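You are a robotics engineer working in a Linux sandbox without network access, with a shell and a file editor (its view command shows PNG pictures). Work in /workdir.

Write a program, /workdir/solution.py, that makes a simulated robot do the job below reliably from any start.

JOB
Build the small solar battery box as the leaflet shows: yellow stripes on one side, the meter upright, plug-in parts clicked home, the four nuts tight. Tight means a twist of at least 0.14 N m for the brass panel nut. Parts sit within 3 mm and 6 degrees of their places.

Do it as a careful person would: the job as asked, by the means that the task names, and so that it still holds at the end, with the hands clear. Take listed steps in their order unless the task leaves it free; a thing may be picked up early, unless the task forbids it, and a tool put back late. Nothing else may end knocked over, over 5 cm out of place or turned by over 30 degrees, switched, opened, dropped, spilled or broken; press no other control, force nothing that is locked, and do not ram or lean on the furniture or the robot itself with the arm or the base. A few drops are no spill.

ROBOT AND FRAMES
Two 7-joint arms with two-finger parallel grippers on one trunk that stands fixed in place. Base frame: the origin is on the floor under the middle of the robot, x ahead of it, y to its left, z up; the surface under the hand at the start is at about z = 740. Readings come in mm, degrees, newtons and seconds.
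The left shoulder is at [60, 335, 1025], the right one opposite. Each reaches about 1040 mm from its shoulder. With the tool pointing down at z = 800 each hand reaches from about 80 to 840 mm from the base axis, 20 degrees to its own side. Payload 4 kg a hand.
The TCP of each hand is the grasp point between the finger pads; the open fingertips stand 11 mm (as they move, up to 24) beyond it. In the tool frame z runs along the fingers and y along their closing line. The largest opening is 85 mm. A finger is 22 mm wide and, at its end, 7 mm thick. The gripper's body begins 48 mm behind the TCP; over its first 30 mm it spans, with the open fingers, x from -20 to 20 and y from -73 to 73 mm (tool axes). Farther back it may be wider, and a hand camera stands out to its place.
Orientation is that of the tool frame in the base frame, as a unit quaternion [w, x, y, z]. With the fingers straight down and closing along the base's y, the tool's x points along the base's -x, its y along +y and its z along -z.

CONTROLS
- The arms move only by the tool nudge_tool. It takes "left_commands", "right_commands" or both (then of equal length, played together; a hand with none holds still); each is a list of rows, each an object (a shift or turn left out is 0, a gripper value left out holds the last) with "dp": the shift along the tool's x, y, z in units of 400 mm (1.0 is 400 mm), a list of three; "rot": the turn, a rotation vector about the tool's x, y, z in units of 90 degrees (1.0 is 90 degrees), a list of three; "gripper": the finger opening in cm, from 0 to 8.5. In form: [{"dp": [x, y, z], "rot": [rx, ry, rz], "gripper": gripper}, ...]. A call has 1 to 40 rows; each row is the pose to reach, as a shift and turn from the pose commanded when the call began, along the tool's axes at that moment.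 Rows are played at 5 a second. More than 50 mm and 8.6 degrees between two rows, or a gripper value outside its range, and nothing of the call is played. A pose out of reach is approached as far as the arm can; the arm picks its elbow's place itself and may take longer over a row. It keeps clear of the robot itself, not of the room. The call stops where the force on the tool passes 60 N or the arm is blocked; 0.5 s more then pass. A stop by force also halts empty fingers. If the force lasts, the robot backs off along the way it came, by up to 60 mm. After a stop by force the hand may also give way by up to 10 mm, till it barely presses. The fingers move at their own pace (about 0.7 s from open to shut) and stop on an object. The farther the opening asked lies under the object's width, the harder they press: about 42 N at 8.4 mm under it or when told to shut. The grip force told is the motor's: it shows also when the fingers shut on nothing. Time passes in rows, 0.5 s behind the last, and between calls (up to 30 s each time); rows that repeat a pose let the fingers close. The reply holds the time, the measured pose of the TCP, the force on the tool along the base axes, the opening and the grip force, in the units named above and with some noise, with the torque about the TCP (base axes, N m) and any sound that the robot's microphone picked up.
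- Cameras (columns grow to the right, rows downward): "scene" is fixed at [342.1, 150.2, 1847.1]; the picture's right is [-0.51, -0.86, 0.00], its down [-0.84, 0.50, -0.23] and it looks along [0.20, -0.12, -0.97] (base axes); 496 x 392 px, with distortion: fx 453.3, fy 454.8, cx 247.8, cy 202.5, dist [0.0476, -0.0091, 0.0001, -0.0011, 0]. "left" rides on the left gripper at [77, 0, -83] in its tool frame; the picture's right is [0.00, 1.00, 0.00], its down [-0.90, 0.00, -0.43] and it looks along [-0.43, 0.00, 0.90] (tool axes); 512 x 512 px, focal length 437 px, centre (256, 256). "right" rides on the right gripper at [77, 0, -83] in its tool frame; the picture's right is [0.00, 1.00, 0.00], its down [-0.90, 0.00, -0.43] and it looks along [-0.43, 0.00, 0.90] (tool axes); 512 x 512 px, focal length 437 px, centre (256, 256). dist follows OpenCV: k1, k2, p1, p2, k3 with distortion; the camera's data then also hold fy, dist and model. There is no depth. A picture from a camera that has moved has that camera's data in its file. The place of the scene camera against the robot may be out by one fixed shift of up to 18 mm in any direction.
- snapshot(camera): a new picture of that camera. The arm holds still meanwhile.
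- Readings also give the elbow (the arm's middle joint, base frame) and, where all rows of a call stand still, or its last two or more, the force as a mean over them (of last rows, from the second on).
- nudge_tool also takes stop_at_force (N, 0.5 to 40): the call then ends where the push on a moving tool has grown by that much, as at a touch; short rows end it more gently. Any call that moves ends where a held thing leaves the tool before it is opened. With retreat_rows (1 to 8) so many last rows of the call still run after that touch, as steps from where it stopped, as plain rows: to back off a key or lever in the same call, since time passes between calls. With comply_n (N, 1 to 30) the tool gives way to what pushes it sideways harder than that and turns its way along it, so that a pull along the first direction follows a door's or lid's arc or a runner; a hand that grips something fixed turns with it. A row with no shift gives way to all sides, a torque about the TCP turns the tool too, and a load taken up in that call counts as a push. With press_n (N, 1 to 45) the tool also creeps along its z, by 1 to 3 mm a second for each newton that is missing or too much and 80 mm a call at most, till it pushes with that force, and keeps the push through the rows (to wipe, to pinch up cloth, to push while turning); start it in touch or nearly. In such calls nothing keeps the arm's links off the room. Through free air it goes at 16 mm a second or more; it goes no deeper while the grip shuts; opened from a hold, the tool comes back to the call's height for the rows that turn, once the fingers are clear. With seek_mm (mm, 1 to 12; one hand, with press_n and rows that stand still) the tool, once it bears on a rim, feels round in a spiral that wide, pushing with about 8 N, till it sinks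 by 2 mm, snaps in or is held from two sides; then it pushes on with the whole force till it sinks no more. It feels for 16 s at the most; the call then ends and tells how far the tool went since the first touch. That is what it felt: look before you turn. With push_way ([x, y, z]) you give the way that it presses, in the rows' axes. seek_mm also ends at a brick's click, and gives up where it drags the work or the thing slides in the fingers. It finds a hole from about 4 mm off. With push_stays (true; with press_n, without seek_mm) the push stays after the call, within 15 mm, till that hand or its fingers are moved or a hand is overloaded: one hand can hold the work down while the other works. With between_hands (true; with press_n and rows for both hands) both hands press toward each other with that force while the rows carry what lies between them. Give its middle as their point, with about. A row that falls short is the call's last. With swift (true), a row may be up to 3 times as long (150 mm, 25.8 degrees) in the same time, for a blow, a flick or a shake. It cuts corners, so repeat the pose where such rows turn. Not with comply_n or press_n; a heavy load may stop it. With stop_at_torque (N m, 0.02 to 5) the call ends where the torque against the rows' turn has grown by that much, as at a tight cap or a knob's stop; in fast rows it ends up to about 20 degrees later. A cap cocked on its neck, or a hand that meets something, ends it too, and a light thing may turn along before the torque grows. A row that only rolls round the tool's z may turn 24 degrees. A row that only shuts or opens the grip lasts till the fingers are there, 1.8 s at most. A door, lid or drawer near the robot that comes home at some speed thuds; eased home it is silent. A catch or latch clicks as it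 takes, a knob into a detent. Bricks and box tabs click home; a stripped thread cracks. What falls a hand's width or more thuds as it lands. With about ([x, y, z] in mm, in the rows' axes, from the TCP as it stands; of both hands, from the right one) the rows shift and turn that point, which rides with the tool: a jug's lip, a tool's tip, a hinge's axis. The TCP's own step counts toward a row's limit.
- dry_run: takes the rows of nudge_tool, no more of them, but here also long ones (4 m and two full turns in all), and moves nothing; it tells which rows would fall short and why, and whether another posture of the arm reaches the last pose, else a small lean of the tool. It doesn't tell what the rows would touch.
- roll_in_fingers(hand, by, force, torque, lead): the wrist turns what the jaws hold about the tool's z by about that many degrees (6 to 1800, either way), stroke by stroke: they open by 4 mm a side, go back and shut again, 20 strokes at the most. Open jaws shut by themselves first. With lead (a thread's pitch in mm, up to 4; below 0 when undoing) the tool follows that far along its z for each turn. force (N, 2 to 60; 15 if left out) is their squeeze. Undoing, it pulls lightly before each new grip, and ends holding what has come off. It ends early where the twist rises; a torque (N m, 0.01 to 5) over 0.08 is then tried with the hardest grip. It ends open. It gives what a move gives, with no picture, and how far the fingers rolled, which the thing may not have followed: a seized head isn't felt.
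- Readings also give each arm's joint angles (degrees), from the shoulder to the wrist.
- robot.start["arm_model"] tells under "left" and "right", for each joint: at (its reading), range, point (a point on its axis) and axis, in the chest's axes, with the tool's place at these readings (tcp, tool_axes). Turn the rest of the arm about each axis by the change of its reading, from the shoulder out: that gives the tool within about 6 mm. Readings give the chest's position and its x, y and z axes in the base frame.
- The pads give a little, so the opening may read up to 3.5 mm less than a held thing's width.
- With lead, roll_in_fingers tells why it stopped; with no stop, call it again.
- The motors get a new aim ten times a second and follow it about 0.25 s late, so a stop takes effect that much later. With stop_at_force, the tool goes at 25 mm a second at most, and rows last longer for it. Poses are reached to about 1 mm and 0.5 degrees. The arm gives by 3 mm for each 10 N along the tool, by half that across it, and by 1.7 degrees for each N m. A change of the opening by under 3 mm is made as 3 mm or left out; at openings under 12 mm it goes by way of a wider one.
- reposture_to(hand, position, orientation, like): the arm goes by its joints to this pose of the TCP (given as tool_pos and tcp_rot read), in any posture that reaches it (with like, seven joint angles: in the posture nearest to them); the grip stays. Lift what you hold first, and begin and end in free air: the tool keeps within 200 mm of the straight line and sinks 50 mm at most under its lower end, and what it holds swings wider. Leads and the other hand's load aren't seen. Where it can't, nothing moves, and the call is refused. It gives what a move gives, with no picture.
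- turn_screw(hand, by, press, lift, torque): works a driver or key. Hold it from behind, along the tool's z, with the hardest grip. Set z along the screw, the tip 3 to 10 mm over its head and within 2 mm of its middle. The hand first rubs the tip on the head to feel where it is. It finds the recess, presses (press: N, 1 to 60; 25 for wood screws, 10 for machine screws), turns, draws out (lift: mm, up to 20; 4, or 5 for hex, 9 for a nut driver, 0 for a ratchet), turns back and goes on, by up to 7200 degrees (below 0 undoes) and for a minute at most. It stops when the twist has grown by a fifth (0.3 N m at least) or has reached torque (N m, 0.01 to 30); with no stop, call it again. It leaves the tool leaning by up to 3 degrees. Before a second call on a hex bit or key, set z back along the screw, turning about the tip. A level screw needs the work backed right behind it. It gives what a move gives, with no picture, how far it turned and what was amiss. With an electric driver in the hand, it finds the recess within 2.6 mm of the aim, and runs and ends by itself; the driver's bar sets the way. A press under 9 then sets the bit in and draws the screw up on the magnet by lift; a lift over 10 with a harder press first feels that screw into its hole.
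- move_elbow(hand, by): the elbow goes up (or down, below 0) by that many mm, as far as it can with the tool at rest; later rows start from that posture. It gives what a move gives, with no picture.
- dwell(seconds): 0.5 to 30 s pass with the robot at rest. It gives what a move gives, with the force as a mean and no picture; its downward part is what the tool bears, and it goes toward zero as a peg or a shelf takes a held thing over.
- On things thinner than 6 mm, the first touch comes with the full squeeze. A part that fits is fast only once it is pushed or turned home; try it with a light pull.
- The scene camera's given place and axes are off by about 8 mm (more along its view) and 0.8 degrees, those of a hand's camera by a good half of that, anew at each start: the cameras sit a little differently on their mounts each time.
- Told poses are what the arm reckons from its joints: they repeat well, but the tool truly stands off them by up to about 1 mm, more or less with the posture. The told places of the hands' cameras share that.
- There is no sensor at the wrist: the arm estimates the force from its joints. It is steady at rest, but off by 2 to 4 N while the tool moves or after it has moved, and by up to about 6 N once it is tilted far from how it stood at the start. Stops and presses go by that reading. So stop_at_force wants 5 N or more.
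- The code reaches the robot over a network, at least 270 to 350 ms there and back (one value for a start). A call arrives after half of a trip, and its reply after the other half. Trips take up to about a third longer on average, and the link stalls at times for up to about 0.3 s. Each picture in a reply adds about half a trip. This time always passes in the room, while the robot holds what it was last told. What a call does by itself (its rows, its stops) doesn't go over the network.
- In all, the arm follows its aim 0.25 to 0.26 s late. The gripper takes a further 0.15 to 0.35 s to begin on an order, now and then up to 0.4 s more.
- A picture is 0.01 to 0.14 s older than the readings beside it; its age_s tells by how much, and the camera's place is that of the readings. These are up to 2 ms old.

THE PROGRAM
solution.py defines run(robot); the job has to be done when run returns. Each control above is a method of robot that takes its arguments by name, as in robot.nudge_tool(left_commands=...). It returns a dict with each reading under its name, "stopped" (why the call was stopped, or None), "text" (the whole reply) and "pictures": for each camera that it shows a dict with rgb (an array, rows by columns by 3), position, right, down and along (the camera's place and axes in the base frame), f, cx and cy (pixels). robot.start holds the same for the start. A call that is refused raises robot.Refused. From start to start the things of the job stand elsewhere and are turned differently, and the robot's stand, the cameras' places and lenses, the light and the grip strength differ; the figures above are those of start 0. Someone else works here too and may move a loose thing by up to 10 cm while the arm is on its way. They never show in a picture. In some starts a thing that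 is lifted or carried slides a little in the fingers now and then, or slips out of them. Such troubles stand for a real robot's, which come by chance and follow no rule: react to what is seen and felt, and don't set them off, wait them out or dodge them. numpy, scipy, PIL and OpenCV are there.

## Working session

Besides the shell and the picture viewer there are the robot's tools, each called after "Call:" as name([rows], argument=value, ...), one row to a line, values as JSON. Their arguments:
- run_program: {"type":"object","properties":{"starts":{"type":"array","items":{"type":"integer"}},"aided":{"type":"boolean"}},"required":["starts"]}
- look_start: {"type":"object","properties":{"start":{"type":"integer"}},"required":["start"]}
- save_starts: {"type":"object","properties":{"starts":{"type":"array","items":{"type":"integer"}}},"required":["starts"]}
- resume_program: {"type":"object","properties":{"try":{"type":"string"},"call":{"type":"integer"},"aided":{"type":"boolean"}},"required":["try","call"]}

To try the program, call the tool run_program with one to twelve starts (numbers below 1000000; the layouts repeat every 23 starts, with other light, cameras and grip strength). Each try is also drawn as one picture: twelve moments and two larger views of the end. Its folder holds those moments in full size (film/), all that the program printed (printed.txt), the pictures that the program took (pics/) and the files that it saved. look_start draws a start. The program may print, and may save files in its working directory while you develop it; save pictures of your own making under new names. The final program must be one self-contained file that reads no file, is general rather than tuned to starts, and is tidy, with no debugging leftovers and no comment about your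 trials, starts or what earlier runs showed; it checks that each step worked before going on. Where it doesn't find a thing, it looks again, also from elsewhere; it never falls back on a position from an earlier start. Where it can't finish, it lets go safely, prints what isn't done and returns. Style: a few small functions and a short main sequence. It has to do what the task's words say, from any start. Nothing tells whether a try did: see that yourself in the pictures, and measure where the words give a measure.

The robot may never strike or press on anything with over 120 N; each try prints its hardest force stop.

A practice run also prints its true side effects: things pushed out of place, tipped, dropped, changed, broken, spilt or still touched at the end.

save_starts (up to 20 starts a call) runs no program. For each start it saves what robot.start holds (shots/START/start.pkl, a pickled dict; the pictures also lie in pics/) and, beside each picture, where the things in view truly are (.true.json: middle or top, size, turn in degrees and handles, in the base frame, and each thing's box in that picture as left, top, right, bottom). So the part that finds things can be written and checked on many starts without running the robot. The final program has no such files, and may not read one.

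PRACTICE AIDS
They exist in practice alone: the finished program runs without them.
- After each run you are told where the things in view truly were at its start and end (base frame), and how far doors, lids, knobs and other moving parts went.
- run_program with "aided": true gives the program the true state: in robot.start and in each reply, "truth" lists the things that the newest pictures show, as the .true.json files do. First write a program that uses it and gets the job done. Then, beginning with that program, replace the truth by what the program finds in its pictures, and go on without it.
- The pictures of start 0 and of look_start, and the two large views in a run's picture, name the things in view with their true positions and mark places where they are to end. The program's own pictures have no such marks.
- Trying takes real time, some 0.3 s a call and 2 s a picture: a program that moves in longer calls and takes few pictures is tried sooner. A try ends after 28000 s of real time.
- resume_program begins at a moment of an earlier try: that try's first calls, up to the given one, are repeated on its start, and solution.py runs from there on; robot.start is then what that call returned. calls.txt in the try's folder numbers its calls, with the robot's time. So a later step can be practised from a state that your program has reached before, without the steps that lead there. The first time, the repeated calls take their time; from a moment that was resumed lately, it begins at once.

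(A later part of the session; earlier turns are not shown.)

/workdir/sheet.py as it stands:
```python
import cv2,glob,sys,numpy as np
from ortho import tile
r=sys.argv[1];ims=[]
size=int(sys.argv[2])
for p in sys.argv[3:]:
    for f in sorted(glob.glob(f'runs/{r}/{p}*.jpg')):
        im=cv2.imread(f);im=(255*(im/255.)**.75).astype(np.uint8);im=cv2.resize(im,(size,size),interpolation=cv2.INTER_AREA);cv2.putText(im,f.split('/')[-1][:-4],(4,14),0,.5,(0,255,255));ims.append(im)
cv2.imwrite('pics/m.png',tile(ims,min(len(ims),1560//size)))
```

Call:
run_program(starts=[11], aided=true)

```text
start 11: the program ran to its end; ended at 480 s after 188 calls; force stops 0; side effects: none; picture: runs/026_start11/film.png
truly, at the start (base frame, mm): green project housing middle [698.0, 121.0, 785.0], turned -78.0 degrees; small lead battery middle [495.0, 471.0, 769.0], turned 48.0 degrees; green top panel middle [665.0, 387.0, 757.0], turned -78.0 degrees; red terminal link middle [492.0, 324.0, 747.0], turned -117.0 degrees; black terminal link middle [541.0, 254.0, 747.0], turned -164.0 degrees; plug-in charge controller middle [726.0, -60.0, 768.0], turned -78.0 degrees; cut-off relay middle [826.0, -223.0, 766.0], turned -78.0 degrees; purple blade fuse middle [693.0, -170.0, 764.0], turned -78.0 degrees; orange blade fuse middle [667.0, -52.0, 764.0], turned -78.0 degrees; brass panel nut middle [615.0, -64.0, 765.0], turned -78.0 degrees; brass panel nut middle [627.0, -122.0, 765.0], turned -78.0 degrees; brass panel nut middle [640.0, -181.0, 765.0], turned -78.0 degrees; brass panel nut middle [652.0, -240.0, 765.0], turned -78.0 degrees; round volt meter middle [785.0, -32.0, 757.0], turned -78.0 degrees; teal usb insert middle [800.0, -101.0,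 757.0], turned -78.0 degrees; red rocker insert middle [814.0, -166.0, 759.0], turned -78.0 degrees
truly, at the end (base frame, mm): green project housing middle [698.0, 121.0, 785.0], turned -78.0 degrees; small lead battery middle [495.0, 471.0, 769.0], turned 48.0 degrees; green top panel middle [698.0, 121.0, 833.0], turned -78.0 degrees; red terminal link middle [492.0, 324.0, 747.0], turned -117.0 degrees; black terminal link middle [541.0, 254.0, 747.0], turned -164.0 degrees; plug-in charge controller middle [880.0, -44.0, 765.0], turned 73.0 degrees; cut-off relay middle [826.0, -223.0, 766.0], turned -78.0 degrees; orange blade fuse middle [658.0, -12.0, 745.0], turned -78.0 degrees; brass panel nut middle [666.0, 68.0, 827.0], turned -78.0 degrees; brass panel nut middle [627.0, -122.0, 765.0], turned -78.0 degrees; brass panel nut middle [637.0, -182.0, 765.0], turned -76.0 degrees; brass panel nut middle [758.0, 8.0, 750.0], turned -78.0 degrees; round volt meter middle [785.0, -32.0, 757.0], turned -78.0 degrees; teal usb insert middle [690.0, 61.0, 832.0], turned -119.0 degrees; red rocker insert middle [685.0, -3.0, 751.0], turned 101.0 degrees; yellow jack insert middle [655.0, 109.0, 832.0], turned -79.0 degrees
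[127 326s] no way meter
[188 480s] real s 454
```

```bash
cd /workdir && grep -E "DROP|   truth \{|PRINT" runs/026_start11/log.txt | sed -E "s/'box.*//; s/'size[^]]*\], //" | cut -c1-200; ls runs/026_start11/*.jpg | sed 's/.*\///' | tr '\n' ' '
```

```text
DROP controller [ 735.6    66.4   928.5  -168.32  162.  ] [736.04  66.53 770.  ]
   truth {'name': 'green project housing', 'centre': [698.0, 121.0, 785.0], 'yaw': -78.0, 'tilt': 0, 'foot_top_z': [740.0, 830.0]}
   truth {'name': 'plug-in charge controller', 'centre': [880.0, -44.0, 765.0], 'yaw': 73.0, 'tilt': 90, 'foot_top_z': [740.0, 790.0]}
DROP orange fuse [ 645.1    60.3   930.4  -168.16  176.98] [645.06  60.92 770.  ]
   truth {'name': 'plug-in charge controller', 'centre': [880.0, -44.0, 765.0], 'yaw': 73.0, 'tilt': 90, 'foot_top_z': [740.0, 790.0]}
   truth {'name': 'orange blade fuse', 'centre': [658.0, -12.0, 745.0], 'yaw': -78.0, 'tilt': 68, 'foot_top_z': [738.0, 752.0]}
DROP purple fuse [ 691.9    77.1   929.4  -168.46  167.89] [690.74  76.67 770.  ]
   truth {'name': 'green project housing', 'centre': [698.0, 121.0, 785.0], 'yaw': -78.0, 'tilt': 0, 'foot_top_z': [740.0, 830.0]}
   truth {'name': 'plug-in charge controller', 'centre': [880.0, -44.0, 765.0], 'yaw': 73.0, 'tilt': 90, 'foot_top_z': [740.0, 790.0]}
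   truth {'name': 'purple blade fuse', 'centre': [736.0, 84.0, 782.0], 'yaw': -61.0, 'tilt': 180, 'foot_top_z': [770.0, 794.0]}
   truth {'name': 'orange blade fuse', 'centre': [658.0, -12.0, 745.0], 'yaw': -78.0, 'tilt': 68, 'foot_top_z': [738.0, 752.0]}
DROP nut 1 [ 702.9   154.9   930.8  -167.6   179.59] [689.  118.6 770. ]
   truth {'name': 'green project housing', 'centre': [698.0, 121.0, 785.0], 'yaw': -78.0, 'tilt': 0, 'foot_top_z': [740.0, 830.0]}
   truth {'name': 'green top panel', 'centre': [698.0, 121.0, 833.0], 'yaw': -78.0, 'tilt': 0, 'foot_top_z': [816.0, 850.0], 'handles': [[698.0, 121.0, 843.0]]}
   truth {'name': 'plug-in charge controller', 'centre': [880.0, -44.0, 765.0], 'yaw': 73.0, 'tilt': 90, 'foot_top_z': [740.0, 790.0]}
   truth {'name': 'purple blade fuse', 'centre': [736.0, 84.0, 782.0], 'yaw': -61.0, 'tilt': 180, 'foot_top_z': [770.0, 794.0]}
   truth {'name': 'orange blade fuse', 'centre': [658.0, -12.0, 745.0], 'yaw': -78.0, 'tilt': 67, 'foot_top_z': [738.0, 752.0]}
   truth {'name': 'brass panel nut', 'centre': [667.0, 67.0, 827.0], 'yaw': -78.0, 'tilt': 0, 'foot_top_z': [820.0, 834.0]}
DROP nut 2 [ 656.7   -71.8   929.8  -168.18  179.53] [ 654.62 -113.6   770.  ]
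   truth {'name': 'plug-in charge controller', 'centre': [880.0, -44.0, 765.0], 'yaw': 73.0, 'tilt': 90, 'foot_top_z': [740.0, 790.0]}
   truth {'name': 'purple blade fuse', 'centre': [736.0, 84.0, 782.0], 'yaw': -61.0, 'tilt': 180, 'foot_top_z': [770.0, 794.0]}
   truth {'name': 'orange blade fuse', 'centre': [658.0, -12.0, 745.0], 'yaw': -78.0, 'tilt': 67, 'foot_top_z': [737.0, 752.0]}
   truth {'name': 'brass panel nut', 'centre': [627.0, -122.0, 765.0], 'yaw': -78.0, 'tilt': 0, 'foot_top_z': [758.0, 772.0]}
   truth {'name': 'brass panel nut', 'centre': [758.0, 8.0, 750.0], 'yaw': -78.0, 'tilt': 90, 'foot_top_z': [736.0, 764.0]}
DROP usb socket [ 742.6    83.1   929.8  -168.09  159.14] [742.71  83.85 770.  ]
   truth {'name': 'green project housing', 'centre': [698.0, 121.0, 785.0], 'yaw': -78.0, 'tilt': 0, 'foot_top_z': [740.0, 830.0]}
   truth {'name': 'green top panel', 'centre': [698.0, 121.0, 833.0], 'yaw': -78.0, 'tilt': 0, 'foot_top_z': [816.0, 850.0], 'handles': [[698.0, 121.0, 843.0]]}
   truth {'name': 'plug-in charge controller', 'centre': [880.0, -44.0, 765.0], 'yaw': 73.0, 'tilt': 90, 'foot_top_z': [740.0, 790.0]}
   truth {'name': 'purple blade fuse', 'centre': [736.0, 84.0, 782.0], 'yaw': -61.0, 'tilt': 180, 'foot_top_z': [770.0, 794.0]}
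   truth {'name': 'orange blade fuse', 'centre': [658.0, -12.0, 745.0], 'yaw': -78.0, 'tilt': 67, 'foot_top_z': [737.0, 752.0]}
   truth {'name': 'brass panel nut', 'centre': [758.0, 8.0, 750.0], 'yaw': -78.0, 'tilt': 90, 'foot_top_z': [736.0, 764.0]}
   truth {'name': 'teal usb insert', 'centre': [690.0, 61.0, 832.0], 'yaw': -119.0, 'tilt': 4, 'foot_top_z': [819.0, 845.0]}
DROP rocker [ 752.6    41.6   928.6  -168.09  156.01] [762.34  -0.17 770.  ]
   truth {'name': 'plug-in charge controller', 'centre': [880.0, -44.0, 765.0], 'yaw': 73.0, 'tilt': 90, 'foot_top_z': [740.0, 790.0]}
   truth {'name': 'purple blade fuse', 'centre': [736.0, 84.0, 782.0], 'yaw': -61.0, 'tilt': 180, 'foot_top_z': [770.0, 794.0]}
   truth {'name': 'orange blade fuse', 'centre': [658.0, -12.0, 745.0], 'yaw': -78.0, 'tilt': 67, 'foot_top_z': [738.0, 752.0]}
   truth {'name': 'brass panel nut', 'centre': [758.0, 8.0, 750.0], 'yaw': -78.0, 'tilt': 90, 'foot_top_z': [736.0, 764.0]}
   truth {'name': 'round volt meter', 'centre': [785.0, -32.0, 757.0], 'yaw': -78.0, 'tilt': 0, 'foot_top_z': [746.0, 769.0]}
   truth {'name': 'teal usb insert', 'centre': [690.0, 61.0, 832.0], 'yaw': -119.0, 'tilt': 4, 'foot_top_z': [819.0, 845.0]}
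   truth {'name': 'red rocker insert', 'centre': [690.0, -5.0, 751.0], 'yaw': 101.0, 'tilt': 171, 'foot_top_z': [737.0, 766.0]}
PRINT no way meter
DROP white jack [ 681.8    18.4   930.1  -168.05  173.78] [697.82 -20.02 770.  ]
   truth {'name': 'plug-in charge controller', 'centre': [880.0, -44.0, 765.0], 'yaw': 73.0, 'tilt': 90, 'foot_top_z': [740.0, 790.0]}
   truth {'name': 'purple blade fuse', 'centre': [736.0, 84.0, 782.0], 'yaw': -61.0, 'tilt': 180, 'foot_top_z': [770.0, 794.0]}
   truth {'name': 'orange blade fuse', 'centre': [658.0, -12.0, 745.0], 'yaw': -78.0, 'tilt': 67, 'foot_top_z': [738.0, 752.0]}
   truth {'name': 'brass panel nut', 'centre': [758.0, 8.0, 750.0], 'yaw': -78.0, 'tilt': 90, 'foot_top_z': [736.0, 764.0]}
   truth {'name': 'teal usb insert', 'centre': [690.0, 61.0, 832.0], 'yaw': -119.0, 'tilt': 4, 'foot_top_z': [819.0, 845.0]}
   truth {'name': 'red rocker insert', 'centre': [690.0, -5.0, 751.0], 'yaw': 101.0, 'tilt': 171, 'foot_top_z': [737.0, 766.0]}
DROP black jack [ 684.9     9.4   929.9  -168.05  171.03] [698.07 -31.52 770.  ]
   truth {'name': 'plug-in charge controller', 'centre': [880.0, -44.0, 765.0], 'yaw': 73.0, 'tilt': 90, 'foot_top_z': [740.0, 790.0]}
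   truth {'name': 'purple blade fuse', 'centre': [736.0, 84.0, 782.0], 'yaw': -61.0, 'tilt': 180, 'foot_top_z': [770.0, 794.0]}
   truth {'name': 'orange blade fuse', 'centre': [658.0, -12.0, 745.0], 'yaw': -78.0, 'tilt': 67, 'foot_top_z': [738.0, 752.0]}
   truth {'name': 'brass panel nut', 'centre': [758.0, 8.0, 750.0], 'yaw': -78.0, 'tilt': 90, 'foot_top_z': [736.0, 764.0]}
   truth {'name': 'teal usb insert', 'centre': [690.0, 61.0, 832.0], 'yaw': -119.0, 'tilt': 4, 'foot_top_z': [819.0, 845.0]}
   truth {'name': 'red rocker insert', 'centre': [685.0, -3.0, 751.0], 'yaw': 101.0, 'tilt': 171, 'foot_top_z': [737.0, 766.0]}
DROP yellow jack [ 636.4   143.1   929.1  -167.66  168.12] [636.94 143.03 770.  ]
   truth {'name': 'green project housing', 'centre': [698.0, 121.0, 785.0], 'yaw': -78.0, 'tilt': 0, 'foot_top_z': [740.0, 830.0]}
   truth {'name': 'green top panel', 'centre': [698.0, 121.0, 833.0], 'yaw': -78.0, 'tilt': 0, 'foot_top_z': [816.0, 850.0], 'handles': [[698.0, 121.0, 843.0]]}
   truth {'name': 'plug-in charge controller', 'centre': [880.0, -44.0, 765.0], 'yaw': 73.0, 'tilt': 90, 'foot_top_z': [740.0, 790.0]}
   truth {'name': 'purple blade fuse', 'centre': [736.0, 84.0, 782.0], 'yaw': -61.0, 'tilt': 180, 'foot_top_z': [770.0, 794.0]}
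   truth {'name': 'orange blade fuse', 'centre': [658.0, -12.0, 745.0], 'yaw': -78.0, 'tilt': 67, 'foot_top_z': [738.0, 752.0]}
   truth {'name': 'brass panel nut', 'centre': [758.0, 8.0, 750.0], 'yaw': -78.0, 'tilt': 90, 'foot_top_z': [736.0, 764.0]}
   truth {'name': 'teal usb insert', 'centre': [690.0, 61.0, 832.0], 'yaw': -119.0, 'tilt': 4, 'foot_top_z': [819.0, 845.0]}
   truth {'name': 'red rocker insert', 'centre': [685.0, -3.0, 751.0], 'yaw': 101.0, 'tilt': 171, 'foot_top_z': [737.0, 766.0]}
DROP blue lamp [ 716.4    29.3   931.8  -167.64  167.76] [706.19  -5.47 770.  ]
   truth {'name': 'plug-in charge controller', 'centre': [880.0, -44.0, 765.0], 'yaw': 73.0, 'tilt': 90, 'foot_top_z': [740.0, 790.0]}
   truth {'name': 'purple blade fuse', 'centre': [736.0, 84.0, 782.0], 'yaw': -61.0, 'tilt': 180, 'foot_top_z': [770.0, 794.0]}
   truth {'name': 'orange blade fuse', 'centre': [658.0, -12.0, 745.0], 'yaw': -78.0, 'tilt': 67, 'foot_top_z': [738.0, 752.0]}
   truth {'name': 'brass panel nut', 'centre': [758.0, 8.0, 750.0], 'yaw': -78.0, 'tilt': 90, 'foot_top_z': [736.0, 764.0]}
   truth {'name': 'teal usb insert', 'centre': [690.0, 61.0, 832.0], 'yaw': -119.0, 'tilt': 4, 'foot_top_z': [819.0, 845.0]}
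   truth {'name': 'red rocker insert', 'centre': [685.0, -3.0, 751.0], 'yaw': 101.0, 'tilt': 171, 'foot_top_z': [737.0, 766.0]}
DROP green lamp [ 704.2   -66.4   929.2  -168.13  168.13] [ 702.6  -107.87  770.  ]
   truth {'name': 'plug-in charge controller', 'centre': [880.0, -44.0, 765.0], 'yaw': 73.0, 'tilt': 90, 'foot_top_z': [740.0, 790.0]}
   truth {'name': 'purple blade fuse', 'centre': [736.0, 84.0, 782.0], 'yaw': -61.0, 'tilt': 180, 'foot_top_z': [770.0, 794.0]}
   truth {'name': 'orange blade fuse', 'centre': [658.0, -12.0, 745.0], 'yaw': -78.0, 'tilt': 67, 'foot_top_z': [738.0, 752.0]}
   truth {'name': 'brass panel nut', 'centre': [758.0, 8.0, 750.0], 'yaw': -78.0, 'tilt': 90, 'foot_top_z': [736.0, 764.0]}
   truth {'name': 'teal usb insert', 'centre': [690.0, 61.0, 832.0], 'yaw': -119.0, 'tilt': 4, 'foot_top_z': [819.0, 845.0]}
   truth {'name': 'red rocker insert', 'centre': [685.0, -3.0, 751.0], 'yaw': 101.0, 'tilt': 171, 'foot_top_z': [737.0, 766.0]}
PRINT real s 454
001_.jpg 002_.jpg 003_.jpg 004_controller.jpg 005_controller.jpg 006_controller.jpg 007_orange_fuse.jpg 008_orange_fuse.jpg 009_orange_fuse.jpg 010_purple_fuse.jpg 011_purple_fuse.jpg 012_purple_fuse.jpg 013_purple_fuse.jpg 014_panel.jpg 015_panel.jpg 016_panel.jpg 017_panel.jpg 018_nut_1.jpg 019_nut_1.jpg 020_nut_1.jpg 021_nut_2.jpg 022_nut_2.jpg 023_nut_2.jpg 024_usb_socket.jpg 025_usb_socket.jpg 026_usb_socket.jpg 027_rocker.jpg 028_rocker.jpg 029_rocker.jpg 030_white_jack.jpg 031_white_jack.jpg 032_white_jack.jpg 033_black_jack.jpg 034_black_jack.jpg 035_black_jack.jpg 036_yellow_jack.jpg 037_yellow_jack.jpg 038_yellow_jack.jpg 039_blue_lamp.jpg 040_blue_lamp.jpg 041_blue_lamp.jpg 042_green_lamp.jpg 043_green_lamp.jpg 044_green_lamp.jpg 
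```

View /workdir/runs/026_start11/film.png

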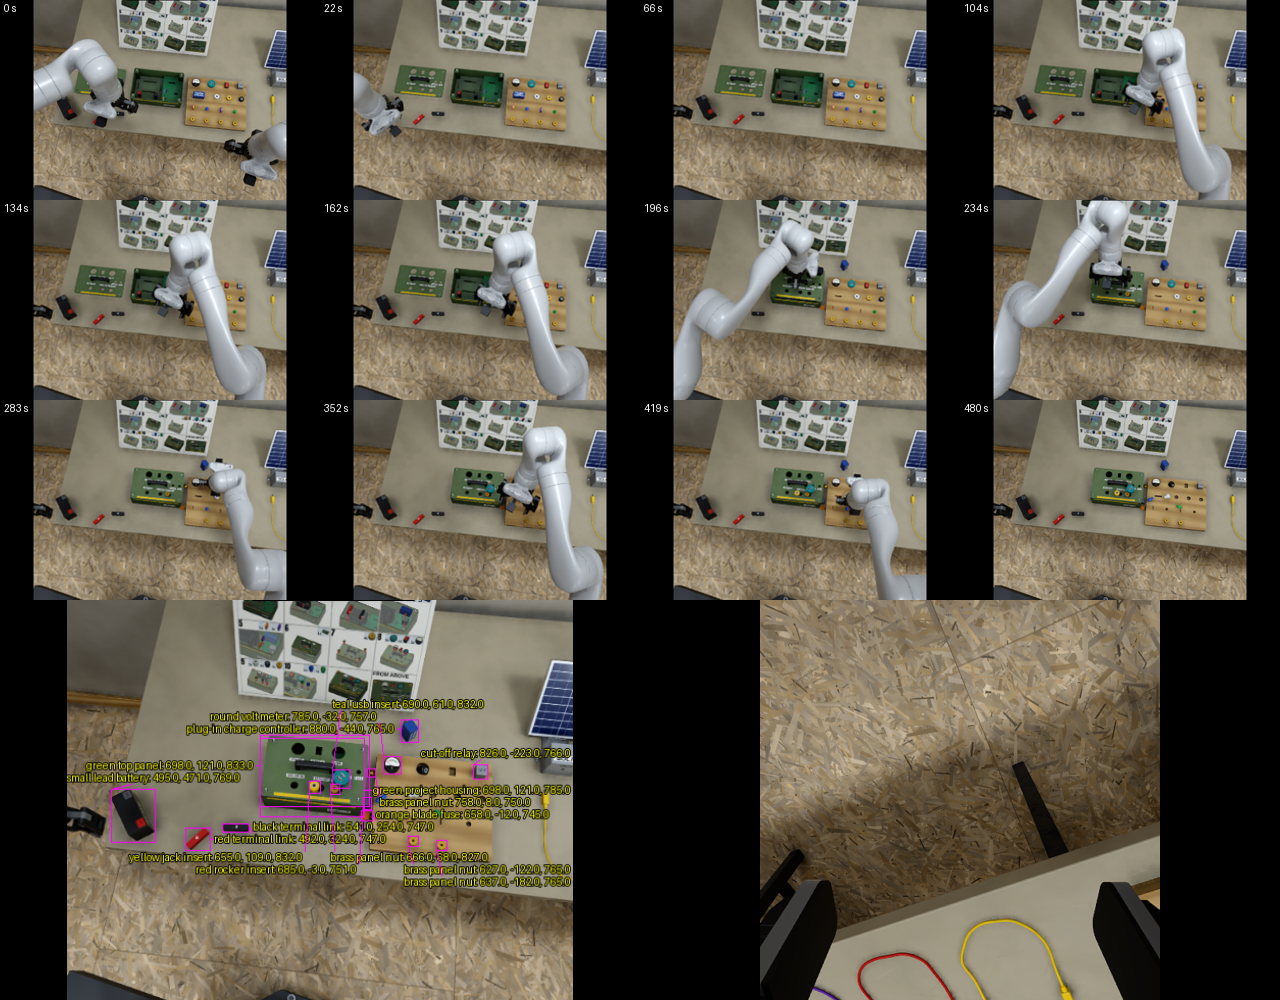

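```bash
cd /workdir && python3 sheet.py 026_start11 512 020 026 032 038 041 044; grep -B3 -A12 "TAKE green" runs/026_start11/log.txt | cut -c1-200 | tail -14
```

```text
   truth {'name': 'red rocker insert', 'centre': [685.0, -3.0, 751.0], 'size': [17.0, 24.0, 26.0], 'yaw': 101.0, 'tilt': 171, 'foot_top_z': [737.0, 766.0]}
TAKE green lamp right yaw -168 -> -168 lean 12 w 13
  #176 t449.2 nudge r n26  [699.6, -229.1, 850.9] F[-0.7, -0.2, 0.7] M[0.15, -0.05, -0.15] gap25.5/0.1 
VIEW 042_green_lamp right call 177 [ 699.6  -229.1   850.9  -167.77  167.77]
   fit tray [-0.18  0.2   0.04  0.    0.   -0.16] share 0.79 at [ 633.76 -151.48  740.04  -77.89    0.  ]
   fit tray [-0.    0.01  0.03  0.    0.    0.  ] share 0.79 at [ 633.77 -151.47  740.06  -77.89    0.  ]
   fit tray [-0.09  0.07 -0.03  0.    0.   -0.13] share 0.26 at [ 738.53 -232.61  739.97  -15.68    0.  ]
   fit tray [-0.31  0.25 -0.03  0.    0.   -0.21] share 0.28 at [ 735.2  -208.66  739.97   34.76    0.  ]
   fit tray [ 2.24 -3.24  0.04  0.    0.    2.3 ] share 0.79 at [ 633.78 -151.45  740.04  -77.91    0.  ]
   fit tray [-0.04  0.05 -0.    0.    0.    0.05] share 0.10 at [ 519.66 -154.7   740.   -137.38    0.  ]
   fit green lamp [-0.05  0.04  0.    0.    0.    0.  ] share 0.93 at [ 705.48 -228.08  758.06  -77.89    0.  ]
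  #178 t455.3 nudge r n4  [700.8, -229.5, 805.2] F[-0.2, 0.6, 0.0] M[-0.01, -0.04, -0.05] gap25.5/0.1 
  #179 t457.3 nudge r n3 {'stop_at_force': 10} [699.9, -228.6, 786.3] F[-0.2, 0.9, -0.1] M[0.01, -0.06, -0.09] gap25.5/0.0 
  #180 t459.2 nudge r n2  [700.0, -228.6, 786.5] F[-0.2, 0.9, -0.2] M[0.0, -0.04, -0.08] gap14.0/42.7 
```

View /workdir/pics/m.png

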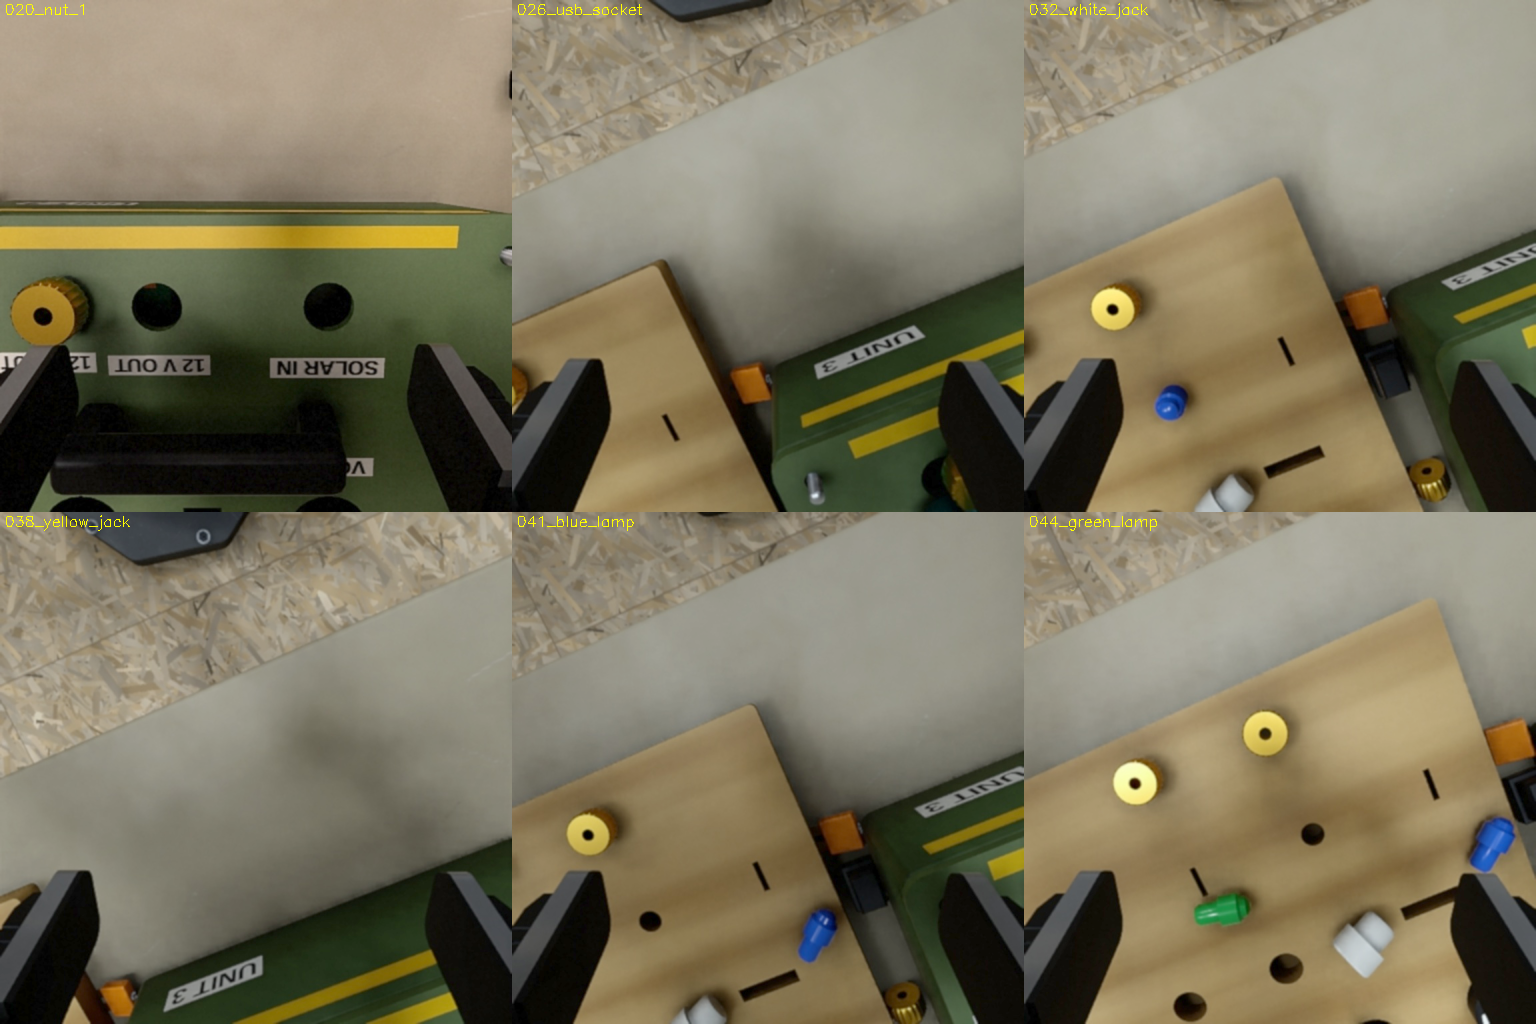

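```bash
cd /workdir && for f in runs/*/log.txt runs/*/printed.txt; do grep -H -B2 "held thing left" $f | sed -E 's/ M\[[^]]*\]//; s/ F\[[^]]*\]//; s/runs\///; s/\/(log|printed).txt//' | cut -c1-190; done | head -60; grep -H SLIDE runs/*/log.txt | cut -c1-120
```

```text
017_start2-   truth held small lead battery [-0.23  0.66 -3.  ] 0.1 0
017_start2-  #30 t97.9 nudge l n2  [473.2, 389.0, 805.4] gap43.2 
017_start2:  #31 t99.6 nudge l n12  [488.5, 368.3, 930.7] gap0.0 stopped in row 4 (left hand): the held thing left the tool
025_start110-VIEW 005_battery left call 29 [508.2  424.7  794.3  101.52 179.77]
025_start110-   fit battery [ 0.08 -0.09  0.    0.   -0.    0.23] share 0.89 at [508.33 424.43 740.19 -78.25   0.23]
025_start110:  #30 t107.5 nudge l n5  [510.1, 425.0, 815.8] gap0.0/27.8 stopped in row 5 (left hand): the held thing left the tool
--
025_start110-  #411 t1677.0 nudge r n2  [694.0, -247.4, 785.7] gap14.0/38.0 
025_start110-  #412 t1679.0 nudge r n5  [693.6, -247.4, 801.5] gap14.0/37.8 
025_start110:  #413 t1681.8 nudge r n18  [653.7, -64.6, 928.9] gap0.0/27.2 heard: thud | stopped in row 11 (right hand): the held thing left the tool
010_start0- fit [-0.01 -0.24  0.26  0.14  0.  ] 0.99
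010_start0- err [-0.07 -0.01 -0.51  0.02 -0.16 -0.16] gap 42.8 F [-0.6, -0.9, 1.1] hold [ 0.07  0.01  0.51 -0.02  0.16  0.16]
010_start0:  #31 t106.9 nudge_tool l {} pos[506.2, 344.7, 931.1] gap4.0 stopped in row 5 (left hand): the held thing left the tool; the commanded pose is now the measured one stopped in row 
runs/025_start127/log.txt:SLIDE usb socket [-0.  0. -0. -0. -0. -1.]
runs/025_start127/log.txt:SLIDE meter [-0. -0. -0. -0. -0. -1.]
runs/025_start139/log.txt:SLIDE battery [ 0.09  0.03 -3.33 -0.07  0.3   0.05]
runs/025_start139/log.txt:SLIDE controller [ 0.07  0.03 -6.51 -0.06  0.1  -0.06]
runs/026_start11/log.txt:SLIDE panel [ 0.05 -0.02 -3.92 -0.06 -0.17  0.03]
```

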